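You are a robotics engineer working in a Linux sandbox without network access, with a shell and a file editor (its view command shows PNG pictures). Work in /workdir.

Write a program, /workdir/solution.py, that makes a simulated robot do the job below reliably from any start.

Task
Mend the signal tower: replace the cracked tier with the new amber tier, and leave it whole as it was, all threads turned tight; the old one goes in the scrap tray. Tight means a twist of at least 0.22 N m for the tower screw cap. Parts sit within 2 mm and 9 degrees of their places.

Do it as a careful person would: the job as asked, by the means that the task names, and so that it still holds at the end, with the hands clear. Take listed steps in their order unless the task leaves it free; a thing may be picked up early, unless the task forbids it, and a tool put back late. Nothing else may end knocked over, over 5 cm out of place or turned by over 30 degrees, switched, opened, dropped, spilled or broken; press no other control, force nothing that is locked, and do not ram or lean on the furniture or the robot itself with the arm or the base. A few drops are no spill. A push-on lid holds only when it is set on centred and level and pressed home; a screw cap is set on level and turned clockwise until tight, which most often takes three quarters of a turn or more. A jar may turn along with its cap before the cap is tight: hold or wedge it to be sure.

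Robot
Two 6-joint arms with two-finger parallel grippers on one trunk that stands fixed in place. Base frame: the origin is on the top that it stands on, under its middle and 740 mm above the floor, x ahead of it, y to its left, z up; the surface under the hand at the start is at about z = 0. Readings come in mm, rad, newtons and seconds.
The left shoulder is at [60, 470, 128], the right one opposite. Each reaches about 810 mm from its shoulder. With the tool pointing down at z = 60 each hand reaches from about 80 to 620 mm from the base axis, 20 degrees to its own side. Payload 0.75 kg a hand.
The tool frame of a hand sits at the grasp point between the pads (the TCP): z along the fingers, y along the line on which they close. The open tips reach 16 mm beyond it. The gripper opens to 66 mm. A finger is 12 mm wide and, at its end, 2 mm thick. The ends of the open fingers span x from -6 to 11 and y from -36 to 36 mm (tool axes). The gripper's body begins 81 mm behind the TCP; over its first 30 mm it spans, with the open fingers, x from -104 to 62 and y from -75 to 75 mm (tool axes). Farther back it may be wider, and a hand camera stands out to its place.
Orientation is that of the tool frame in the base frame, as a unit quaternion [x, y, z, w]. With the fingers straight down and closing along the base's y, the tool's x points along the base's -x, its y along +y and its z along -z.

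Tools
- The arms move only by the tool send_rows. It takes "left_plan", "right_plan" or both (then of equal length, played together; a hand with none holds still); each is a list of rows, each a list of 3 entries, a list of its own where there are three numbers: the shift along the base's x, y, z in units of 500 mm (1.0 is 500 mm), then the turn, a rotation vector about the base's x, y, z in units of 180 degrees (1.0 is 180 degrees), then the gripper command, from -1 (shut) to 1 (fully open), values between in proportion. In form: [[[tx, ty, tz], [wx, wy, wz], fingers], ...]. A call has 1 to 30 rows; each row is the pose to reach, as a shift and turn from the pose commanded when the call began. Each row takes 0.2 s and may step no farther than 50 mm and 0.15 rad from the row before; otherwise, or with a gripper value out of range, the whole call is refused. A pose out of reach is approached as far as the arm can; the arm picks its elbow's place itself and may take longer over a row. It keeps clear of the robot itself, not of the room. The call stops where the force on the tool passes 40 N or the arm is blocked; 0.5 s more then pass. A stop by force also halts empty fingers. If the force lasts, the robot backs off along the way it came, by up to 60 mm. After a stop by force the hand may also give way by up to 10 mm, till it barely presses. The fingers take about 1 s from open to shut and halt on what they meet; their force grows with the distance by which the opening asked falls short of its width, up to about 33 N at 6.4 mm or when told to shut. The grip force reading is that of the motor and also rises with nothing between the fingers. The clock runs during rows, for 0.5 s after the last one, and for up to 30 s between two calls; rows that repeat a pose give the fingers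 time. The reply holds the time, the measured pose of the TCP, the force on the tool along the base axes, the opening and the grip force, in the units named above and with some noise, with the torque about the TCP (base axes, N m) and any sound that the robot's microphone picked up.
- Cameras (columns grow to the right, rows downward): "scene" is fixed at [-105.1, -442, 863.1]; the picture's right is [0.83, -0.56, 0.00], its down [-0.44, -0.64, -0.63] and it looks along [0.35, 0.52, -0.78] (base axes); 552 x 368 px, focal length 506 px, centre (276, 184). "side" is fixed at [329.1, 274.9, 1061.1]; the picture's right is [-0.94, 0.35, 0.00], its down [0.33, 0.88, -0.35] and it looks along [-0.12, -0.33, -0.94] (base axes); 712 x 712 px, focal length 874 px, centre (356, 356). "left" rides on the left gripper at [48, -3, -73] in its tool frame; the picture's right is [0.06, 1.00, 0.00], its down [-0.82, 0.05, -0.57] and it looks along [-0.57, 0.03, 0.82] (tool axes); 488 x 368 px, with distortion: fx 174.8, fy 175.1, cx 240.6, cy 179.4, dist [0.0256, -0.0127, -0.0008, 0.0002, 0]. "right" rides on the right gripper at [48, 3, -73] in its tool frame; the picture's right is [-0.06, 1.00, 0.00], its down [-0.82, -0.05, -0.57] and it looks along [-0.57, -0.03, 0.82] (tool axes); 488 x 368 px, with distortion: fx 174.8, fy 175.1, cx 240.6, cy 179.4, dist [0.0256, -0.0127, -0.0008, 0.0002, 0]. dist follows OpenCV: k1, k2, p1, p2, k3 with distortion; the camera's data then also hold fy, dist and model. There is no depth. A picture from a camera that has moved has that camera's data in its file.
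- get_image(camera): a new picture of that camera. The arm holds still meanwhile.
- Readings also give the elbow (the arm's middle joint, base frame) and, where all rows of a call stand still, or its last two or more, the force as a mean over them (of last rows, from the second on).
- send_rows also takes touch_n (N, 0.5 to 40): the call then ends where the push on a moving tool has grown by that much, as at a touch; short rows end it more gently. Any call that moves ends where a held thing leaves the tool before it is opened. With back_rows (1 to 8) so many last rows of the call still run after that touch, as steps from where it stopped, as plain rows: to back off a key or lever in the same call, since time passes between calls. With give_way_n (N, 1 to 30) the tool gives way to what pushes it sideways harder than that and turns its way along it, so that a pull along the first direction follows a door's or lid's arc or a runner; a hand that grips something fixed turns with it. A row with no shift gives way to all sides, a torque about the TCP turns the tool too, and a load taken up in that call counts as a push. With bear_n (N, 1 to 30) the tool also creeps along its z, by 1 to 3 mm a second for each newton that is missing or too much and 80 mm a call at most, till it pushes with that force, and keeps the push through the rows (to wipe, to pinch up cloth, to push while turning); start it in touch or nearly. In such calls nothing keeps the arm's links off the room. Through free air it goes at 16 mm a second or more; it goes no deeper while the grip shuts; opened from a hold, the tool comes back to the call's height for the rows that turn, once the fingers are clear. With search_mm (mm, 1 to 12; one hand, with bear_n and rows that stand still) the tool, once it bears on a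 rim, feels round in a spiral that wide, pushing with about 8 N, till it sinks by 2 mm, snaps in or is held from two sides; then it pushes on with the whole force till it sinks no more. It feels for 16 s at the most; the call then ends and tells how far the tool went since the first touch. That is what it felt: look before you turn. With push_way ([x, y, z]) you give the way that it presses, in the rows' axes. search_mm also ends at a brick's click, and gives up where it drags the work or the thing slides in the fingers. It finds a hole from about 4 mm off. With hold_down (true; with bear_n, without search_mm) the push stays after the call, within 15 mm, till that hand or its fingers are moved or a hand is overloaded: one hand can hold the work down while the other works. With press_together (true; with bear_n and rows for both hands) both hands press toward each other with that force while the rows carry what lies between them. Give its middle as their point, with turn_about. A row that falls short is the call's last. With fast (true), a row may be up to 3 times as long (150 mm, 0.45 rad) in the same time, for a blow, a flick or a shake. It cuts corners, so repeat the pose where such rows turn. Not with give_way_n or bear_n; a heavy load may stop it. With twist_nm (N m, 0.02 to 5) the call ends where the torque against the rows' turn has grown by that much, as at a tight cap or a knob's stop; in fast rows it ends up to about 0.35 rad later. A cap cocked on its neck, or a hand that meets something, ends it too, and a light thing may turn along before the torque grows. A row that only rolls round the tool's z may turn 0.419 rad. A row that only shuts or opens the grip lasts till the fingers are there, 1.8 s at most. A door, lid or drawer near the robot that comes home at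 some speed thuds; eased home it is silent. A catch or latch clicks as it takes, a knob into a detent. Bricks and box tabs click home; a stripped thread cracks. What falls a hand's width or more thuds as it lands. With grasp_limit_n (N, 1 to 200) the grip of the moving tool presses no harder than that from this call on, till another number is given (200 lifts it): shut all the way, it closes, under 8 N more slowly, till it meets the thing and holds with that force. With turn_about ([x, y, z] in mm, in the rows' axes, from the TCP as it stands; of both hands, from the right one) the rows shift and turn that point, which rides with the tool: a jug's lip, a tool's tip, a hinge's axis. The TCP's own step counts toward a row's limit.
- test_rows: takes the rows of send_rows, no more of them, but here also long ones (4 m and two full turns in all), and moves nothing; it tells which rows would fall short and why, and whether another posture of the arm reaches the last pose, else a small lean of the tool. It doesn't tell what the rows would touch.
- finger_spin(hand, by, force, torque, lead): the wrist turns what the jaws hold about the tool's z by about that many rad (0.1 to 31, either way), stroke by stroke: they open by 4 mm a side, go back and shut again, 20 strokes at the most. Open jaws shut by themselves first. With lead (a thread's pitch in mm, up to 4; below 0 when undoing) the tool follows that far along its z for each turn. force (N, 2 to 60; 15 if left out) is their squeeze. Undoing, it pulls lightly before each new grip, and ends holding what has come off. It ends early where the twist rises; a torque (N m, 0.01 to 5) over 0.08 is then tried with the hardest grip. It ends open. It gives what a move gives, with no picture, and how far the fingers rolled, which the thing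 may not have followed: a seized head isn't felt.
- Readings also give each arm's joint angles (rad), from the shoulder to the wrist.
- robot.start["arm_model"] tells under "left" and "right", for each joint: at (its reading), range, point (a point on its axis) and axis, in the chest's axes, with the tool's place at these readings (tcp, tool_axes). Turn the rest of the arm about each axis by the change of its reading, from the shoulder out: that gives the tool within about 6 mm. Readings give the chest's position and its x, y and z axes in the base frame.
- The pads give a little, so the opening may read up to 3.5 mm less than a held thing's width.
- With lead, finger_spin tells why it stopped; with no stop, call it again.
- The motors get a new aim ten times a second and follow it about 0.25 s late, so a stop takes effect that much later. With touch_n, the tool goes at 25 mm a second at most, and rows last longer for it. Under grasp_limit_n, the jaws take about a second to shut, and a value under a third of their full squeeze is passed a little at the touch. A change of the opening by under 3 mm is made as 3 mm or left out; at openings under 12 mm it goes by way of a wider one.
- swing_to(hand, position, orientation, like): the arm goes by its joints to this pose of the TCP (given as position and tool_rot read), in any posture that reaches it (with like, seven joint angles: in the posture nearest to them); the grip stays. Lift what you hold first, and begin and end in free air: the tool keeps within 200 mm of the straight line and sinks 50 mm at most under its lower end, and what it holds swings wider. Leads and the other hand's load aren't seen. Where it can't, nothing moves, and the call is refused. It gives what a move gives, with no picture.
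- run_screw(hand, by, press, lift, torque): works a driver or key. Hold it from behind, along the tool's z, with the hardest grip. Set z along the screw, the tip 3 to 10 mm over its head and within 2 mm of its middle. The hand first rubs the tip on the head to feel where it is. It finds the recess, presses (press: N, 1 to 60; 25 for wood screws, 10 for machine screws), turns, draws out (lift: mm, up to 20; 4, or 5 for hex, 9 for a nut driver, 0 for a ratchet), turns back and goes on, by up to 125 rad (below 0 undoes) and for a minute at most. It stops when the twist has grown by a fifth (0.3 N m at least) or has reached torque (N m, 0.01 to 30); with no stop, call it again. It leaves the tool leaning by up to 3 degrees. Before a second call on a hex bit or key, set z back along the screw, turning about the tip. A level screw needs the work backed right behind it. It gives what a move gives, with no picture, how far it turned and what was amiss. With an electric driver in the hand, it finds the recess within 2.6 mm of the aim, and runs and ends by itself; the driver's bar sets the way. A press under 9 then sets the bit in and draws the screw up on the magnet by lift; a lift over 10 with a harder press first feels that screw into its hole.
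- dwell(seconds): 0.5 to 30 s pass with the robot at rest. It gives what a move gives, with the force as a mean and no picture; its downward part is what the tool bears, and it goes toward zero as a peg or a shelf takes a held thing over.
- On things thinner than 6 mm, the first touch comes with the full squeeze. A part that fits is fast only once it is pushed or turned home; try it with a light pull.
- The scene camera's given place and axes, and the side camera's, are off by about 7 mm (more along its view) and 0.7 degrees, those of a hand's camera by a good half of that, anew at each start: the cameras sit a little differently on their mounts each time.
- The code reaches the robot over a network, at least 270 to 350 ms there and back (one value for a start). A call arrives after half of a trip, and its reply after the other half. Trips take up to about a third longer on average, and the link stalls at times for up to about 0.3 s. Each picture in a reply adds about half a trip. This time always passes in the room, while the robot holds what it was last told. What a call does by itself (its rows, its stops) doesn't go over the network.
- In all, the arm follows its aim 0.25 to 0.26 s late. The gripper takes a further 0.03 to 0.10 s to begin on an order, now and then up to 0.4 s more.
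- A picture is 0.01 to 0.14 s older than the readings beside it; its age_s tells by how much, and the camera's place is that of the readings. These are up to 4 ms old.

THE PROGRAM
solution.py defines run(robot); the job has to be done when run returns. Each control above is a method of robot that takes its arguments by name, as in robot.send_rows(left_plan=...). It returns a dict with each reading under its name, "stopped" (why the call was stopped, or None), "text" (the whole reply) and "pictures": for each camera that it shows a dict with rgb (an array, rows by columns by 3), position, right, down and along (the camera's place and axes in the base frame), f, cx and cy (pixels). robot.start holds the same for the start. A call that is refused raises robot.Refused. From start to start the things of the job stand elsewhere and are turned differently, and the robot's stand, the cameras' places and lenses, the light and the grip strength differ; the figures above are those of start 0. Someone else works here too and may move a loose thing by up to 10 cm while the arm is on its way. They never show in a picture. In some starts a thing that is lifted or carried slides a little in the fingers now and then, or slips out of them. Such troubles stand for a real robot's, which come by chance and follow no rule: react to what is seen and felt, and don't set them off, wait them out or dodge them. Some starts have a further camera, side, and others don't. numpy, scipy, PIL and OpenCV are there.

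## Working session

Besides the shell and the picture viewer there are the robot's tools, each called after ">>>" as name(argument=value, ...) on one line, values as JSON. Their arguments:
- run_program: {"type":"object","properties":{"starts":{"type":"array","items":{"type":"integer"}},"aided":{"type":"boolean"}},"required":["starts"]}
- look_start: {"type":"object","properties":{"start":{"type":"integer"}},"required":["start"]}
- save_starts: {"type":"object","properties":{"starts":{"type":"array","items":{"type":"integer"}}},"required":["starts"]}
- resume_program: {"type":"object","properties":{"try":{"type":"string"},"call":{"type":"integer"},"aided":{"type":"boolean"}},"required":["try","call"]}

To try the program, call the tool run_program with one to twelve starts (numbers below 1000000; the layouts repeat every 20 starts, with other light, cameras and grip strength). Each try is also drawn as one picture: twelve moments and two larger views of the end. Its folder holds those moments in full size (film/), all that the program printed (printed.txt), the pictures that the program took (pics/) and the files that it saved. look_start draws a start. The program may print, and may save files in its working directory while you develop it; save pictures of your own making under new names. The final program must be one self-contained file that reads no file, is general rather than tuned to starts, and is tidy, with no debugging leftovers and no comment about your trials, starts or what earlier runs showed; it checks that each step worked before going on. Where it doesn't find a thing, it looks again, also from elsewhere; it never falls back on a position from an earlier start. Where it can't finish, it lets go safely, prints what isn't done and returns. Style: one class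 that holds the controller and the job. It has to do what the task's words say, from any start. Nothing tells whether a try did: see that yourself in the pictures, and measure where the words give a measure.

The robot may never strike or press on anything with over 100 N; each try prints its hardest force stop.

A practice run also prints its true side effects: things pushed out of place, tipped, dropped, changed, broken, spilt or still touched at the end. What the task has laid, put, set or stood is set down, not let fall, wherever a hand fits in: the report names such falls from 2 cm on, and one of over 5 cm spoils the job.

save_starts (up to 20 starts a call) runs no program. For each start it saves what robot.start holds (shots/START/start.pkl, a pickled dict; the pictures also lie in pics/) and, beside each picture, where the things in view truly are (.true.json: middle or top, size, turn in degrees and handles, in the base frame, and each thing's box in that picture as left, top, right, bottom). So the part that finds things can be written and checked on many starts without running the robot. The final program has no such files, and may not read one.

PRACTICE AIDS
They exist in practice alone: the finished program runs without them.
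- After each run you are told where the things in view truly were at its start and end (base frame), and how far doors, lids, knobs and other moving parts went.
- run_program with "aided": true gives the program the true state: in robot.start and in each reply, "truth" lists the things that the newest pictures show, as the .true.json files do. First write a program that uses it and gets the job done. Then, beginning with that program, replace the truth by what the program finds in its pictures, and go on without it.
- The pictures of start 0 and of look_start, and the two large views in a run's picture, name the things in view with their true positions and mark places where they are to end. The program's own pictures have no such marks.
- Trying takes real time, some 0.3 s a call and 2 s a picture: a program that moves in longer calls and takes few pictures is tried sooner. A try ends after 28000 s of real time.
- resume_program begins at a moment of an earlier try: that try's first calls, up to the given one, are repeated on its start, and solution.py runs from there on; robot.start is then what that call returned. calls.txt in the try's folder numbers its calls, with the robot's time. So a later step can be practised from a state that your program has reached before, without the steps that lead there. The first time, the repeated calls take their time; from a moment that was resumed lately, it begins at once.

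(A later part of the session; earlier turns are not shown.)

```bash
cd /workdir; ls; ls dev runs; cat dev/kin.py; cat dev/ctl.py
```

```text
dev
pics
runs
shots
solution.py
start0
dev:
a.png
an1.py
an2.py
an3.py
an4.py
an4b.py
an5.py
an6.py
an7.py
an8.py
b.png
base.py
cal.pkl
cal2.pkl
ctl.py
e1.py
e2.py
e3.py
e4.py
e5.py
fit.py
kin.py
m_left_0.png
m_left_1.png
m_right_0.png
m_right_1.png
m_scene_0.png
m_scene_1.png
m_side_0.png
m_side_1.png
model0.py
mont.py
sheet.py
show.sh
t1.png
t2.png
t3.png
t5.png
vis.py

runs:
002_start0
003_start0
003_start15
003_start8
004_start0
005_start0
006_start0
007_start0
008_start0
009_start15
009_start8
import numpy as np
from scipy.spatial.transform import Rotation as Rot
J6=[0,1,3,4,5,6]
def rod(w):
    t=np.linalg.norm(w)
    if t<1e-12: return np.eye(3)
    k=w/t; K=np.array([[0,-k[2],k[1]],[k[2],0,-k[0]],[-k[1],k[0],0]])
    return np.eye(3)+np.sin(t)*K+(1-np.cos(t))*K@K
class Kin:
    def __init__(s,start,h):
        m=start['arm_model'][h]
        s.at=np.array(m['at'])[J6]; s.pt=np.array(m['point'])[J6]+np.array([0,0,128.]); s.ax=np.array(m['axis'])[J6]
        s.ax/=np.linalg.norm(s.ax,axis=1)[:,None]
        s.tcp=np.array(m['tcp'])+[0,0,128.]; s.R=Rot.from_matrix(np.array(m['tool_axes']).T).as_matrix()
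        s.rng=np.array(m['range'])[J6]
    def fk(s,q,full=False):
        R=np.eye(3); t=np.zeros(3); P=[];A=[]
        for j in range(6):
            P.append(R@s.pt[j]+t); A.append(R@s.ax[j])
            E=rod(s.ax[j]*(q[j]-s.at[j]))
            t=t+R@(s.pt[j]-E@s.pt[j]); R=R@E
        p=R@s.tcp+t
        if full: return p,R@s.R,np.array(P),np.array(A)
        return p,R@s.R
    def jac(s,q):
        p,R,P,A=s.fk(q,True)
        return np.vstack([np.cross(A,p-P).T,A.T])
    def ik(s,p,R,q):
        q=np.array(q,float)
        for i in range(50):
            a,A=s.fk(q); e=np.r_[p-a,Rot.from_matrix(R@A.T).as_rotvec()]
            d=np.linalg.solve(s.jac(q),e); q+=d*min(1,.3/np.abs(d).max()) if np.abs(d).max()>0 else 0
            if np.abs(d).max()<1e-7: break
        return q
import pickle, time
import numpy as np
from types import SimpleNamespace as NS
np.set_printoptions(precision=2, suppress=True, linewidth=200)
DOWN = np.diag([-1., 1., -1.])
def rz(a): return Rot.from_euler('z', a, degrees=True).as_matrix()
def ry(a): return Rot.from_euler('y', a, degrees=True).as_matrix()
def rx(a): return Rot.from_euler('x', a, degrees=True).as_matrix()
def rv(R): return Rot.from_matrix(R).as_rotvec()
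FR = np.radians([.15, .8, .45, .1, .25, .15])
class Dev:
    def __init__(s, robot, off, model):
        s.r = robot; s.last = robot.start; s.log = []; s.out = open('out.txt', 'w')
        s.K = {h: Kin({'arm_model': model}, h) for h in ('left', 'right')}
        s.off = {h: np.radians(off.get(h, [0]*6)) for h in s.K}
        s.band = {h: np.radians([[-.15, -.6, -.1, -.1, -.3, -.15], [.15, 1.1, .8, .1, .2, .15]]) for h in s.K}; s.cmd = {h: s.read(h) for h in s.K}; s.g = {h: 1. for h in s.K}
    def say(s, *a): print(*a, file=s.out, flush=True)
    def q(s, h):
        return s.K[h].ik(np.array(s.last[h+'_position'], float), Rot.from_quat(s.last[h+'_tool_rot']).as_matrix(), np.array(s.last[h+'_joint angles'])[J6])
    def pose(s, h): return s.K[h].fk(s.q(h)+s.off[h])
    def note(s, tag, rep, h=None, goal=None):
        if 'right_position' in rep: s.last = rep
        s.log.append((tag, rep))
        if h:
            p, R = s.pose(h)
            e = f'err {p-goal[0]} {np.degrees(rv(R@goal[1].T))}' if goal else f'z {np.degrees(R[:2,2])}'
            s.say(len(s.log), tag, rep['time'], p.round(1), 'yaw %.0f' % np.degrees(np.arctan2(-R[1,0], -R[0,0])), e, 'F', rep[h+'_contact_force'], 'T', rep[h+'_wrist_torque'], 'w', rep[h+'_grip_width'], rep[h+'_gripper_force'], rep['stopped'] or '')
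            extra = [l for l in rep['text'].split('\n') if not l.startswith(('left', 'right', 'chest', 'time'))]
            if extra: s.say('    ', extra)
        return rep
    def truth(s, *names):
        s.say('    ', [(t['name'], t['centre'], t['yaw'], t['tilt']) for t in s.log[-1][1].get('truth', []) if t['name'].startswith(names) and 'centre' in t])
    def read(s, h): return np.array(s.last[h+'_position'], float), Rot.from_quat(s.last[h+'_tool_rot']).as_matrix()
    def swing(s, h, p, R):
        s.note('swing', s.r.swing_to(hand=h, position=list(map(float, p)), orientation=list(Rot.from_matrix(R).as_quat())), h)
        s.cmd[h] = (np.array(p, float), R); s.say('    lag', np.degrees(s.lagof(h)))
    def lagof(s, h):
        q = s.q(h); return q-s.K[h].ik(*s.cmd[h], q)
    def send(s, h, poses, tag, goal=None, **kw):
        p0, R0 = s.cmd[h]
        rep = s.r.send_rows(**{h+'_plan': [[list((p-p0)/500), list(rv(R@R0.T)/np.pi), s.g[h]] for p, R in poses]}, **kw)
        s.note(tag, rep, h, goal)
        s.cmd[h] = s.read(h) if 'now the measured one' in rep['text'] else poses[-1]
        s.say('  lag', np.degrees(s.lagof(h)))
        rep['cmd'] = dict(s.cmd)
        return rep
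    def move(s, h, p=None, R=None, g=None, step=20, turn=.11, hold=1, tag='move', learn=True, **kw):
        K = s.K[h]; q = s.q(h); c, C = s.pose(h); lag = s.lagof(h); lo, hi = s.band[h]
        p = c if p is None else np.array(p, float); R = C if R is None else R
        if g is not None: s.g[h] = g
        d = p-c; w = rv(R@C.T)
        n = int(max(1, np.ceil(np.linalg.norm(d)/step), np.ceil(np.linalg.norm(w)/turn)))
        poses = []; run = np.zeros(6)
        for i in range(1, n+1):
            qk = K.ik(c+d*i/n, rod(w*i/n)@C, q+s.off[h])-s.off[h]
            dq = qk-q; run = np.where(dq*run > 0, run+dq, dq)
            lag = np.where(dq > 0, np.maximum(lag-8*dq, np.minimum(lo, lag)), np.minimum(lag-8*dq, np.maximum(hi, lag))); q = qk
            poses.append(K.fk(q-lag))
        rep = s.send(h, poses+[poses[-1]]*hold, tag, (p, R), **kw)
        if learn and not rep['stopped']:
            lag = s.lagof(h)
            lo[run > .02] += .5*(lag-lo)[run > .02]; hi[run < -.02] += .5*(lag-hi)[run < -.02]
        return rep
    def settle(s, h, p, R, n=3, **kw):
        for i in range(n+1):
            s.move(h, p, R, tag='settle', **kw); a, A = s.pose(h)
            if np.linalg.norm((a-p)*[1, 1, .5]) < .6 and np.linalg.norm(rv(A@R.T)) < .01: break
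    def raw(s, h, rows, tag='raw', **kw):
        p0, R0 = s.cmd[h]
        return s.send(h, [(p0+a, rod(np.radians(b))@R0) for a, b in rows], tag, **kw)
    def grip(s, h, g, **kw):
        s.g[h] = g; return s.raw(h, [([0]*3, [0]*3)]*2, 'grip', **kw)
    def pic(s, cam, tag='pic'):
        return s.note(tag, s.r.get_image(camera=cam))
    def save(s):
        pickle.dump(s.log, open('log.pkl', 'wb'))
    def roll(s, h, deg, dz=0, per=15, **kw):
        R = s.cmd[h][1]; n = int(np.ceil(abs(deg)/per))
        return s.raw(h, [(-R[:, 2]*dz*i/n, -R[:, 2]*deg*i/n) for i in range(1, n+1)], **kw)
```

```bash
cd /workdir; cat dev/e4.py; cat dev/vis.py; cat dev/fit.py; cat dev/show.sh; cat dev/sheet.py
```

```text
def run(robot):
    d = Dev(robot, {'right': [0.13, -0.82, -0.46, 1.87, -1.2, -2.68], 'left': [0, -.7, 0, 0, -1.3, 0]}, MODEL0)
    T = np.array([220, -50, 0.]); h = 'right'; R = rz(0)@DOWN
    try:
        d.swing('left', [220, 200, 330], DOWN)
        d.move('left', [220, 90, 150], rz(-90)@ry(-50)@DOWN)
        d.swing(h, T+[0, 0, 260], rz(-70)@DOWN)
        d.roll(h, 150); d.roll(h, 150); d.roll(h, -300, per=20)
        d.settle(h, T+[0, 0, 220], rz(-70)@DOWN); d.settle(h, T+[0, 0, 191], rz(-70)@DOWN); d.grip(h, -1)
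        for stroke in range(3):
            for k in range(3):
                d.roll(h, 100, .5); d.pic('left'); d.truth('tower', 'red')
            z = d.pose(h)[0][2]
            d.raw(h, [([0, 0, 5], [0, 0, 0])]*2)
            if d.pose(h)[0][2] > z+2: break
            d.raw(h, [([0, 0, -5], [0, 0, 0])]*2)
            d.grip(h, 1); d.roll(h, -300, per=20); d.settle(h, T+[0, 0, 191+stroke+1], rz(-70)@DOWN); d.grip(h, -1)
        p, R = d.pose(h)
        d.move(h, p+[0, 0, 15], step=5); d.pic('left'); d.truth('tower', 'red')
        d.move(h, T+[0, 0, 240], step=10); d.pic('left'); d.pic(h)
    finally:
        d.save()
import numpy as np, cv2
from scipy.spatial.transform import Rotation as Rot
from scipy.optimize import least_squares
class Cam:
    def __init__(s,p):
        s.rgb=p['rgb']; s.f=p['f']; s.fy=p.get('fy',p['f']); s.cx=p['cx']; s.cy=p['cy']
        s.d=np.array(p.get('dist',[0]*5),float)
        s.R=Rot.from_matrix(np.array([p['right'],p['down'],p['along']]).T).as_matrix(); s.p=np.array(p['position'],float)
        s.R0=s.R.copy(); s.p0=s.p.copy()
        s.img=cv2.GaussianBlur(s.rgb.astype(np.float32),(0,0),.6)
    def proj(s,X,R=None,p=None):
        R=s.R if R is None else R; p=s.p if p is None else p
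        c=(X-p)@R; z=np.maximum(c[...,2],1e-3); x=c[...,0]/z; y=c[...,1]/z; r2=np.minimum(x*x+y*y,4); k1,k2,p1,p2,k3=s.d
        g=1+k1*r2+k2*r2*r2+k3*r2**3
        return np.stack([s.f*(x*g+2*p1*x*y+p2*(r2+2*x*x))+s.cx-.5, s.fy*(y*g+p1*(r2+2*y*y)+2*p2*x*y)+s.cy-.5],-1)
    def ray(s,uv):
        uv=np.array(uv,float).reshape(-1,1,2)+.5
        n=cv2.undistortPoints(uv,np.array([[s.f,0,s.cx],[0,s.fy,s.cy],[0,0,1]]),s.d).reshape(-1,2)
        d=np.c_[n,np.ones(len(n))]@s.R.T
        return d/np.linalg.norm(d,axis=1)[:,None]
    def plane(s,uv,z):
        d=s.ray(uv); return s.p+d*((z-s.p[2])/d[:,2])[:,None]
from vis import *
from scipy.ndimage import map_coordinates
from kin import rod
def signal(img,name):
    r,g,b=img[...,0],img[...,1],img[...,2]
    if name=='red': return r-g
    if name=='amber': return r-b
    if name=='green': return g-r
    if name=='white': return (r+g+b)/3
    if name=='blue': return b
    if name=='dark': return -(r+g)/2
    if name=='black': return -(r+g+b)/3
G=dict(px=48,py=55,pz=8,lx0=-43.5,lx1=-31.5,ly=26,rb=27,zb0=10.5,zb1=48,rl=26.8,zl0=10,zl1=40,rc=26.7,zc0=168,zc1=186,rc0=26.7,rs=26.8,rsb=27)
def ring(r,z,phi,up,radial=0):
    e=np.stack([np.cos(phi),np.sin(phi),0*phi],-1)
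    return r*e+[0,0,z], np.stack([-e[:,1],e[:,0],0*phi],-1), e*radial+[0,0,up]
def line(a,b,inward,n):
    a=np.array(a,float);b=np.array(b,float);t=(np.arange(n)+.5)[:,None]/n
    return a+(b-a)*t,np.tile((b-a)/np.linalg.norm(b-a),(n,1)),np.tile(np.array(inward,float),(n,1))
def hidden(X,c,r,z0,z1):
    d=c-X; a=(d[:,:2]**2).sum(1); b=(X[:,:2]*d[:,:2]).sum(1); k=(X[:,:2]**2).sum(1)-r*r
    D=b*b-a*k; s=np.sqrt(np.maximum(D,0)); t0=np.maximum((-b-s)/a,0); t1=np.minimum((-b+s)/a,1)
    za=X[:,2]+t0*d[:,2]; zb=X[:,2]+t1*d[:,2]
    return (D>0)&(t1>t0)&(np.maximum(za,zb)>z0)&(np.minimum(za,zb)<z1)
def tower(c,G,tiers=('green','amber','red'),cap=True,vis=None):
    """c: camera in the tower frame; returns list of (name,signal,X,T,inward)"""
    out=[]; top=48+40*len(tiers)+(18 if cap else 0)
    def add(name,sig,XTI,ok=None):
        X,T,I=XTI
        if vis is not None: ok=vis[name]
        elif ok is None: ok=np.ones(len(X),bool)
        out.append((name,sig,X[ok],T[ok],I[ok],ok))
    free=lambda X:~hidden(X,c,29.5,0,top+2)
    px,py,pz=G['px'],G['py'],G['pz']
    for s in (1,-1):
        z=0 if s*c[0]>px else pz; L=line([s*px,-46,z],[s*px,46,z],[-s,0,0],16); add(f'plx{s}','dark',L,free(L[0]))
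        z=0 if s*c[1]>py else pz; L=line([-39,s*py,z],[39,s*py,z],[0,-s,0],14); add(f'ply{s}','dark',L,free(L[0]))
        L=line([G['lx0']+2,s*G['ly'],pz],[G['lx1']-2,s*G['ly'],pz],[0,-s,0],3); add(f'lby{s}','white',L,free(L[0]))
    L=line([G['lx0'],-24,pz],[G['lx0'],24,pz],[1,0,0],10); add('lb0','white',L,free(L[0]))
    L=line([G['lx1'],-24,pz],[G['lx1'],24,pz],[-1,0,0],10); add('lb1','white',L,free(L[0]))
    a=np.arctan2(c[1],c[0]); D=np.hypot(c[0],c[1]); h=np.arccos(min(1,27/D))
    if vis is not None: a,h=vis['_']
    out.append(('_',None,None,None,None,(a,h)))
    if h>.3:
        phi=a+np.linspace(-.85,.85,17)*h
        add('b0','white',ring(G['rb'],G['zb0'],phi,1)); add('b1','white',ring(G['rb'],G['zb1'],phi,-1))
        for i,t in enumerate(tiers):
            z=42+40*i
            add(t+'0',t,ring(G['rl'],z+G['zl0'],phi,1)); add(t+'1',t,ring(G['rl'],z+G['zl1'],phi,-1))
            for s in (1,-1):
                b=a+s*h; e=np.array([np.cos(b),np.sin(b),0])
                add(f'{t}s{s}',t,line(e*G['rs']+[0,0,z+13],e*G['rs']+[0,0,z+37],-e,5))
        if cap: add('c0','white',ring(G['rc0'],G['zc0'],phi,1))
    if cap and c[2]>190:
        phi=a+np.pi+np.linspace(-1,1,61)*(np.pi-h-.1)
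        add('c1','blue',ring(G['rc'],G['zc1'],phi,0,-1))
    return out
def search(cam,sig,X,T,I,L):
    u=cam.proj(X); t=cam.proj(X+T*.2)-u; t/=np.linalg.norm(t,axis=1)[:,None]+1e-9
    n=np.c_[-t[:,1],t[:,0]]; n*=np.sign(((cam.proj(X+I*.2)-u)*n).sum(1))[:,None]
    s=np.arange(-L-1,L+1.01,.25)
    P=u[:,None,None]+n[:,None,None]*s[None,:,None,None]+t[:,None,None]*np.array([-1,0,1.])[None,None,:,None]
    if not hasattr(cam,'sig'): cam.sig={}
    if sig not in cam.sig: cam.sig[sig]=signal(cam.img,sig)
    v=map_coordinates(cam.sig[sig],[P[...,1],P[...,0]],order=1,mode='nearest').mean(-1)
    d=v[:,8:]-v[:,:-8]; s=s[4:-4]
    k=np.argmax(d*np.exp(-.5*(s/L)**2*.5),1); i=np.arange(len(k))
    for _ in range(3):
        k=np.clip(k,1,len(s)-2); k=k+np.argmax(np.stack([d[i,k-1],d[i,k],d[i,k+1]]),0)-1
    ok=(k>1)&(k<len(s)-2); k=np.clip(k,2,len(s)-3)
    a,b,c=d[i,k-2],d[i,k],d[i,k+2]; off=s[k]+.5*np.clip(.5*(a-c)/np.minimum(a-2*b+c,-1e-6),-1,1)
    H,W=cam.rgb.shape[:2]
    ok&=(b>8)&(u[:,0]>3)&(u[:,0]<W-4)&(u[:,1]>3)&(u[:,1]<H-4)
    return u+n*off[:,None],n,ok*np.minimum(1,b/20)
def measure(cam,org,G,L,**kw):
    M=tower(cam.p-org,G,**kw); out={}
    for name,sig,X,T,I,ok in M:
        if sig and len(X): out[name]=search(cam,sig,X+org,T,I,L)
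    return out,{m[0]:m[5] for m in M}
def resid(cam,org,G,meas,vis,R,p,**kw):
    M=[m for m in tower(cam.p-org,G,vis=vis,**kw) if m[0] in meas]
    u=cam.proj(np.vstack([m[2] for m in M])+org,R,p)
    m,n,w=[np.concatenate([meas[x[0]][k] for x in M]) for k in range(3)]
    return ((u-m)*n).sum(1)*w
def coarse(cam,org,G,S=28,**kw):
    M=[m for m in tower(cam.p-org,G,**kw) if m[1] and len(m[2])]
    sc=np.zeros((2*S+1,2*S+1)); us=[]
    for name,sig,X,T,I,ok in M:
        X=X+org; u=cam.proj(X); t=cam.proj(X+T*.2)-u; t/=np.linalg.norm(t,axis=1)[:,None]+1e-9
        n=np.c_[-t[:,1],t[:,0]]; n*=np.sign(((cam.proj(X+I*.2)-u)*n).sum(1))[:,None]
        im=cv2.GaussianBlur(signal(cam.img,sig),(0,0),1.5); P=S+2
        gx=np.pad(np.gradient(im,axis=1),P); gy=np.pad(np.gradient(im,axis=0),P)
        for (x,y),(a,b) in zip(np.round(u).astype(int),n):
            if 0<=x<im.shape[1] and 0<=y<im.shape[0]:
                w=np.s_[y+2:y+3+2*S,x+2:x+3+2*S]; sc+=np.clip(gx[w]*a+gy[w]*b,-2,6); us.append((x,y))
    y,x=np.unravel_index(sc.argmax(),sc.shape); u=np.mean(us,0)
    a,b=cam.ray([u,u+[x-S,y-S]])
    cam.R=rod(np.cross(b,a))@cam.R
def fitcam(cam,org,G,**kw):
    coarse(cam,org,G,**kw)
    for L in (6,4,3,2,2):
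        meas,vis=measure(cam,org,G,L,**kw)
        R0,p0=cam.R,cam.p
        f=lambda x:np.r_[resid(cam,org,G,meas,vis,rod(x[:3])@R0,p0+x[3:],**kw),(p0+x[3:]-cam.p0)/(30 if L<5 else 5)]
        r=least_squares(f,np.zeros(6),loss='cauchy',f_scale=L/5,x_scale=[.01]*3+[1]*3)
        cam.R=rod(r.x[:3])@R0; cam.p=p0+r.x[3:]
    cam.cov=np.linalg.inv(r.jac.T@r.jac)*.3**2
    return np.median(np.abs(r.fun[r.fun!=0]))
def draw(cam,org,G,k=4,**kw):
    M=[m for m in tower(cam.p-org,G,**kw) if m[1] and len(m[2])]
    u=cam.proj(np.vstack([m[2] for m in M])+org); c=((u.min(0)+u.max(0))/2).astype(int); h=int(max(np.ptp(u,axis=0))/2+8)
    k=500/(2*h)
    A=np.array([[k,0,-k*(c[0]-h)],[0,k,-k*(c[1]-h)]]); im=cv2.warpAffine(cam.rgb[...,::-1],A,(500,500),flags=cv2.INTER_CUBIC)
    for v in u: cv2.circle(im,tuple(((A@np.r_[v,1])*8).astype(int)),10,(255,255,0),-1,cv2.LINE_AA,3)
    return im
cat runs/$1/out.txt | sed -E -e "s/'red tier'/red/; s/'tower screw cap'/cap/; s/'cracked tier'/crk/; s/'amber tier'/amb/; s/'green tier'/grn/; s/\.0([],])/\1/g; s/\['stops so far[^]]*\]//; s/; the commanded pose is now the measured one//; s/\(the readings are from after the stop\)//" | paste -sd' ' | sed -E 's/ ([0-9]+ (raw|grip|settle|move|bear|dwell|search|swing))/\n\1/g; s/  +/ /g'
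import pickle,cv2,numpy as np,sys
def sheet(ims,out,cols=3,k=1.0):
    ims=[cv2.resize(i,(int(488*k),int(368*k)),interpolation=cv2.INTER_CUBIC) for i in ims]
    while len(ims)%cols: ims.append(ims[0]*0)
    cv2.imwrite(out,np.vstack([np.hstack(ims[r:r+cols]) for r in range(0,len(ims),cols)]))
if __name__=='__main__':
    log=pickle.load(open(sys.argv[1]+'/log.pkl','rb'))
    ims=[]
    for i,e in enumerate(log):
        for c,p in (e[1].get('pictures') or {}).items():
            im=p['rgb'][...,::-1].copy(); cv2.putText(im,f'{i} {c}',(5,im.shape[0]-8),0,0.6,(0,255,255),2); ims.append(im)
    a,b=(int(sys.argv[2]),int(sys.argv[3])) if len(sys.argv)>2 else (0,99)
    sheet(ims[a:b],'dev/a.png',int(sys.argv[4]) if len(sys.argv)>4 else 3,float(sys.argv[5]) if len(sys.argv)>5 else 1)
```

View /workdir/start0/pics/000_scene.png

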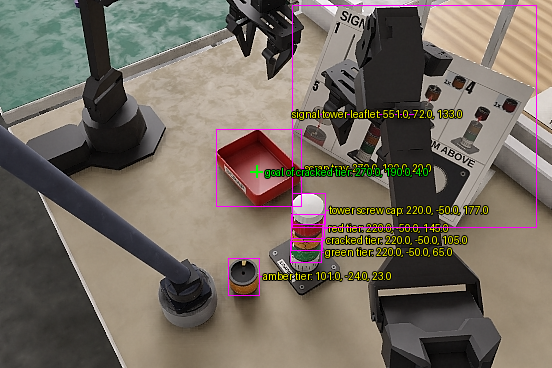

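View /workdir/start0/pics/000_right.png

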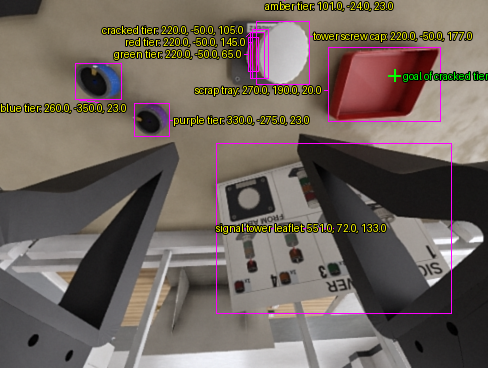

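```bash
cd /workdir; bash dev/show.sh 008_start0 | cut -c1-330; cat runs/008_start0/calls.txt | head -50 | cut -c1-120; cat dev/model0.py | cut -c1-1500; ls shots/0 shots/0/pics; cat shots/0/pics/*scene*.true.json | head -c 3000
```

```text
1 swing 1.3 [223.8 192.6 325.3] yaw 0 z [ 0.33 -0.46] F [4, -8.8, 5.7] T [0.2, 0.07, 0.06] w 65.9 0.1 lag [ 0.13 1.64 -0.09 -0.05 -0.11 0.11]
2 move 5.7 [219.2 90.3 144.4] yaw -90 err [-0.79 0.27 -5.62] [ 0.59 0.45 -0.17] F [-0.1, -1.6, 3.3] T [0.02, -0.14, 0.12] w 65.9 0.0 lag [ 0.16 0.07 0.08 0.13 -0.21 -0.18]
3 swing 7.7 [214.6 -44.7 268.2] yaw -67 z [-0.77 2.64] F [1.1, 2.7, 4.8] T [-0.18, 0.1, 0.03] w 65.9 0.0 lag [ 0.02 0.15 -0.08 -0.17 0.2 -0.22]
4 raw 10.7 [214.7 -44.2 265. ] yaw 83 z [-1.12 2.42] F [-2.4, -4.2, -0.7] T [0.07, -0.01, -0.06] w 65.9 0.0 lag [-0.08 0.37 0.22 0.08 0.02 0.24]
5 raw 13.5 [214.4 -44.2 264.9] yaw -127 z [-1.01 2.25] F [-2.3, -4.4, -1.3] T [0.15, -0.03, 0.02] w 65.9 0.1 lag [ 0.03 0.44 0.11 -0.09 0.18 0.47]
6 raw 17.4 [214.3 -44. 263.8] yaw -66 z [-0.94 2.2 ] F [-0.4, -1, 1.1] T [-0.22, 0.12, 0.04] w 65.9 0.1 lag [ 0.09 0.44 0.33 -0.17 -0.02 -0.89]
7 settle 19.1 [220.8 -49. 210. ] yaw -70 err [ 0.83 1.04 -10.03] [-1.12 0.32 -0.46] F [4.6, 10.2, 2.8] T [-0.07, 0.11, 0.01] w 65.9 0.1 lag [ 0.14 2.14 0.26 0.01 -0.04 -0.45]
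8 settle 20.4 [220. -50.6 217.5] yaw -70 err [-0.01 -0.6 -2.5 ] [-0.61 0.23 -0.27] F [0.4, -0.2, -4.7] T [0.18, -0.07, -0.03] w 65.9 0.0 lag [ 0.03 2.48 0.77 -0.1 0.05 0.39]
9 settle 21.6 [219. -50.3 221.8] yaw -70 err [-0.95 -0.28 1.8 ] [ 0.24 0.03 -0.04] F [4.2, 8.6, 0.8] T [-0.2, 0.05, 0.01] w 65.9 0.1 lag [-0.1 2.21 0.57 0.01 0.08 0.49]
10 settle 22.9 [220.9 -49.7 219.4] yaw -70 err [ 0.88 0.27 -0.62] [ 0.01 -0.1 0.3 ] F [-4.2, -9.7, -3.8] T [0.14, -0.05, 0] w 65.9 0.1 lag [ 0.1 0.13 0.8 -0.04 -0.09 0.13]
11 settle 24.5 [219.8 -50.1 189.8] yaw -70 err [-0.24 -0.12 -1.17] [-0.33 0.03 -0.13] F [4.1, 9.6, 3.8] T [-0.17, 0.06, 0.01] w 65.9 0.0 lag [-0.09 1.82 0. -0.19 0.28 -0.1 ]
12 settle 25.8 [220.7 -49. 188. ] yaw -70 err [ 0.7 1.03 -2.99] [0.06 0.16 0.17] F [3.3, 8.8, 2] T [-0.04, 0.02, 0.01] w 65.9 0.1 lag [ 0.04 2.09 0.17 -0.02 -0.16 -0.14]
13 settle 27.1 [219.9 -50.2 188.9] yaw -70 err [-0.12 -0.2 -2.07] [-0.45 0.26 -0.29] F [0.9, 1.7, -5.4] T [0.16, 0.01, 0.01] w 65.9 0.1 lag [-0.18 2.43 0.69 0.14 -0.01 -0.04]
14 settle 28.4 [220.2 -50.1 190.8] yaw -70 err [ 0.17 -0.13 -0.24] [-0.08 -0.01 -0.13] F [4.2, 11.7, 2.7] T [-0.17, 0.13, -0.06] w 65.9 0.1 lag [-0.19 2.47 0.03 0.09 0.22 0.28]
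15 grip 30.4 [220.5 -50. 190.8] yaw -70 z [ 0.18 -0.05] F [5.5, 10.2, 1.3] T [-0.09, 0.5, -0.05] w 52.5 32.3 lag [-0.16 2.45 0.06 -0.05 0.13 0.15]
16 raw 32.6 [220.5 -49.8 191. ] yaw 29 z [0.29 0.08] F [2.6, 5.7, 0.6] T [0.13, 0.23, -0.07] w 52.5 33.1 lag [-0.13 2.37 0.23 -0.11 -0.13 0.94] [(red, [220, -50, 145], -90, 0), (cap, [220, -50, 177], 9, 0)]
18 raw 35.4 [220.2 -49.7 191.3] yaw 130 z [0.16 0.16] F [0.8, 1.3, -6] T [0.18, 0.15, -0.04] w 52.5 32.8 lag [-0.16 2.34 0.31 0.04 -0.21 0.63] [(red, [220, -50, 145], -90, 0), (cap, [220, -50, 178], 110, 0)]
20 raw 38.2 [220.1 -50.1 191.7] yaw -130 z [0.12 0.16] F [2.4, 5.3, -0.6] T [0.11, 0.02, -0.04] w 52.5 33.4 lag [-0.18 2.26 0.45 0.08 -0.25 0.56] [(red, [220, -50, 145], -90, 0), (cap, [220, -50, 178], -150, 0)]
22 raw 39.9 [220. -50.1 191.7] yaw -130 z [0.27 0.1 ] F [-1.4, -4.4, -26.1] T [0.31, -0.04, -0.08] w 52.5 33.2 lag [-0.1 2.25 1.42 -0.08 -1.21 0.47]
23 raw 41.2 [220. -50.2 191.7] yaw -130 z [0.27 0.1 ] F [1.8, 3.3, -12.1] T [0.11, 0.15, -0.02] w 52.5 32.5 lag [-0.1 2.26 0.46 -0.08 -0.26 0.28]
24 grip 42.7 [219.6 -50.1 191.7] yaw -130 z [0.27 0.1 ] F [2.3, 3.8, -2.6] T [0.21, 0.02, -0.02] w 65.9 0.0 lag [-0.05 2.25 0.48 -0.08 -0.26 0.33]
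25 raw 46.5 [219.3 -50.7 192.5] yaw -69 z [ 0.13 -0.14] F [3, 7.3, -0.2] T [-0.21, 0.1, 0.03] w 65.9 0.1 lag [-0.06 2.3 0.23 -0.04 0.21 -0.74]
26 settle 47.8 [220.4 -49.2 193.6] yaw -70 err [0.44 0.82 1.63] [ 0.36 -0.19 -0.38] F [-2.4, -5.4, -5.3] T [0.22, -0.08, 0.06] w 65.9 0.0 lag [ 0.16 1.21 0.65 -0.15 0.07 -0.36]
27 settle 49.1 [220.4 -50.6 193.1] yaw -70 err [ 0.36 -0.57 1.08] [-0.01 0.08 -0.21] F [-1.1, -1.6, 1.3] T [0.21, -0.07, -0.01] w 65.9 0.0 lag [ 0.06 0.32 -0.07 -0.08 -0.09 0.26]
28 settle 50.3 [220.2 -49.6 189.1] yaw -70 err [ 0.18 0.4 -2.85] [-0.36 0.18 -0.04] F [0.1, 2.1, 4.2] T [-0.2, 0.1, -0.02] w 65.9 0.1 lag [-0.17 0.23 -0.12 0.1 0.23 0.28]
29 settle 51.6 [219.6 -49.1 187.9] yaw -70 err [-0.43 0.92 -4.15] [-0.36 0.18 0.27] F [3, 5.5, 0.9] T [0.1, -0.09, -0.05] w 65.9 0.1 lag [-0.1 2.08 -0.02 0.14 0.07 0.08]
30 grip 53.6 [220.5 -49.3 188. ] yaw -70 z [-0.18 -0.35] F [2.2, 5.4, 1.1] T [-0.05, 0, -0.01] w 52.5 32.7 lag [-0.22 2.1 -0.08 0.14 0.1 0.05]
31 raw 55.8 [209.1 -56.1 188.1] yaw 28 z [-1.58 -2.24] F [-9.1, -14.8, 3.8] T [0.28, 0.12, -0.54] w 48.5 30.9 lag [0.54 1.58 0.81 0.81 1.99 2.51] [(red, [220, -50, 146], -70, 1), (cap, [220, -50, 178], -73, 0)]
33 raw 58.6 [229.1 -60.8 188.6] yaw 128 z [ 0.56 -2.1 ] F [3.7, -11.4, -1] T [-0.38, 0.22, -0.16] w 47.7 27.9 lag [-1.19 1.49 0.94 -1.2 1.03 1.31] [(red, [220, -50, 146], -71, 0), (cap, [220, -50, 178], 27, 0)]
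35 raw 61.1 [235.9 -48.8 189.3] yaw -177 z [2.06 0.94] F [-1.6, -6.2, -0.2] T [0.65, -0.13, 0.02] w 46.6 31.5 stopped in row 6 (right hand): the force on the tool passed its limit at 41 N lag [-0. -0. 0. -0. -0. 0.] [(red, [220, -50, 145], -74, 0), (cap, [220, -50, 178], 80, 0)]
37 raw 62.9 [236.2 -48.9 189.3] yaw -178 z [1.94 0.7 ] F [-2.4, -6.8, -8] T [0.54, -0.09, -0.05] w 46.2 29.6 lag [-0.05 0.24 0.57 0.02 -0.54 0.56]
38 raw 64.2 [236.3 -48.9 189.3] yaw -178 z [1.94 0.7 ] F [1.6, 4.6, 0.4] T [-0.24, 0.11, -0.06] w 46.2 30.2 lag [-0.06 0.21 -0.34 0.02 0.4 0.5 ]
39 grip 65.8 [236.4 -48.6 187.8] yaw -178 z [1.94 0.81] F [3, 8.1, 3.7] T [-0.25, 0.03, -0.05] w 65.9 0.1 lag [-0.08 0.22 -0.04 0.07 -0.01 0.5 ]
40 raw 69.7 [228.6 -44.7 188.3] yaw -104 z [-0.25 0.7 ] F [-1.2, 10.6, 4.8] T [-0.18, 0.21, 0.01] w 65.9 0.1 lag [ 0.15 1.04 -1.42 2.06 1.46 -12.86]
1 1.3 s swing_to
2 5.7 s send_rows
3 7.7 s swing_to
4 10.7 s send_rows
5 13.5 s send_rows
6 17.4 s send_rows
7 19.1 s send_rows
8 20.4 s send_rows
9 21.6 s send_rows
10 22.9 s send_rows
11 24.5 s send_rows
12 25.8 s send_rows
13 27.1 s send_rows
14 28.4 s send_rows
15 30.4 s send_rows
16 32.6 s send_rows
17 33.0 s get_image
18 35.4 s send_rows
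19 35.7 s get_image
20 38.2 s send_rows
21 38.5 s get_image
22 39.9 s send_rows
23 41.2 s send_rows
24 42.7 s send_rows
25 46.5 s send_rows
26 47.8 s send_rows
27 49.1 s send_rows
28 50.3 s send_rows
29 51.6 s send_rows
30 53.6 s send_rows
31 55.8 s send_rows
32 56.2 s get_image
33 58.6 s send_rows
34 59.0 s get_image
35 61.1 s send_rows
36 61.5 s get_image
37 62.9 s send_rows
38 64.2 s send_rows
39 65.8 s send_rows
40 69.7 s send_rows
MODEL0 = {'left': {'at': [1.03795, 0.17052, 0.00017, 0.97878, -0.00035, 2.00486, 1.03655], 'range': [[-3.05433, 3.05433], [-1.81514, 1.22173], [0.0, 0.0], [0.03491, 3.10669], [-3.05433, 3.05433], [-1.8326, 2.19911], [-3.05433, 3.05433]], 'point': [[60.0, 470.0, -48.0], [60.0, 470.0, 0.0], [60.0, 470.0, 0.0], [115.7, 375.6, 285.6], [208.4, 218.4, 367.4], [254.7, 139.8, 408.3], [254.1, 140.9, 303.5]], 'axis': [[0.0, 0.0, -1.0], [0.8614, 0.508, 0.0], [0.0, 0.0, 0.0], [0.8614, 0.508, 0.0], [-0.4635, 0.786, -0.409], [0.8613, 0.5081, 0.0004], [0.0062, -0.0111, 0.9999]], 'slides': [False, False, False, False, False, False, False], 'tcp': [253.6, 142.0, 208.6], 'tool_axes': [[-1.0, 0.0004, 0.0054], [0.0004, 0.9999, 0.0111], [-0.0054, 0.0111, -0.9999]]}, 'right': {'at': [1.04615, 0.34488, 0.0, 0.72012, -0.00017, 2.09038, 1.04353], 'range': [[-3.05433, 3.05433], [-1.81514, 1.22173], [0.0, 0.0], [0.03491, 3.10669], [-3.05433, 3.05433], [-1.8326, 2.19911], [-3.05433, 3.05433]], 'point': [[60.0, -470.0, -48.0], [60.0, -470.0, 0.0], [60.0, -470.0, 0.0], [138.9, -333.7, 262.2], [226.5, -182.3, 359.1], [270.3, -106.6, 407.6], [269.6, -107.8, 302.9]], 'axis': [[0.0, 0.0, 1.0], [-0.8655, 0.5009, 0.0], [0.0, 0.0, 0.0], [-0.8655, 0.5009, 0.0], [0.4382, 0.7571, 0.4845], [-0.8655, 0.501, -0.0001], [-0.0067, -0.0119, -0.9999]], 'slides': [False, False, False, False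, False, False, False], 'tcp': [269.1, -109.0, 207.9], 'tool_axes': [[-1.0, -0.0017, 0.006], [-0.0018, 0.9999, -0.0119], [-0.0059, -0.01
shots/0:
pics
start.pkl

shots/0/pics:
000_left.json
000_left.png
000_left.true.json
000_right.json
000_right.png
000_right.true.json
000_scene.json
000_scene.png
000_scene.true.json
000_side.json
000_side.png
000_side.true.json
{"time_s": 0.0, "things": [{"name": "green tier", "centre": [220.0, -50.0, 65.0], "size": [54.0, 54.0, 46.0], "yaw": -90.0, "tilt": 0, "foot_top_z": [42.0, 88.0], "box": [290, 241, 321, 262]}, {"name": "amber tier", "centre": [101.0, -24.0, 23.0], "size": [54.0, 54.0, 46.0], "yaw": 144.0, "tilt": 0, "foot_top_z": [0.0, 46.0], "box": [228, 258, 259, 295]}, {"name": "red tier", "centre": [220.0, -50.0, 145.0], "size": [54.0, 54.0, 46.0], "yaw": -90.0, "tilt": 0, "foot_top_z": [122.0, 168.0], "box": [291, 214, 324, 238]}, {"name": "tower screw cap", "centre": [220.0, -50.0, 177.0], "size": [54.0, 54.0, 18.0], "yaw": -90.0, "tilt": 0, "foot_top_z": [168.0, 186.0], "box": [292, 193, 325, 224]}, {"name": "cracked tier", "centre": [220.0, -50.0, 105.0], "size": [54.0, 54.0, 46.0], "yaw": -90.0, "tilt": 0, "foot_top_z": [82.0, 128.0], "box": [291, 227, 322, 250]}, {"name": "scrap", "top": [270.0, 190.0, 4.0], "size": [154.0, 114.0], "yaw": -87.0}, {"name": "scrap tray", "centre": [270.0, 190.0, 20.0], "size": [160.0, 120.0, 40.0], "yaw": -87.0, "tilt": 0, "foot_top_z": [0.0, 40.0], "box": [216, 129, 301, 206]}, {"name": "purple tier", "centre": [330.0, -275.0, 23.0], "size": [54.0, 54.0, 46.0], "yaw": -20.0, "tilt": 0, "foot_top_z": [0.0, 46.0]}, {"name": "signal tower leaflet", "centre": [551.0, 72.0, 133.0], "size": [420.0, 193.0, 265.0], "yaw": -74.0, "tilt": 0, "foot_top_z": [0.0, 265.0], "box": [292, 5, 536, 227]},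 {"name": "blue tier", "centre": [260.0, -350.0, 23.0], "size": [54.0, 54.0, 46.0], "yaw": -120.0, "tilt": 0, "foot_top_z": [0.0, 46.0]}]}
```

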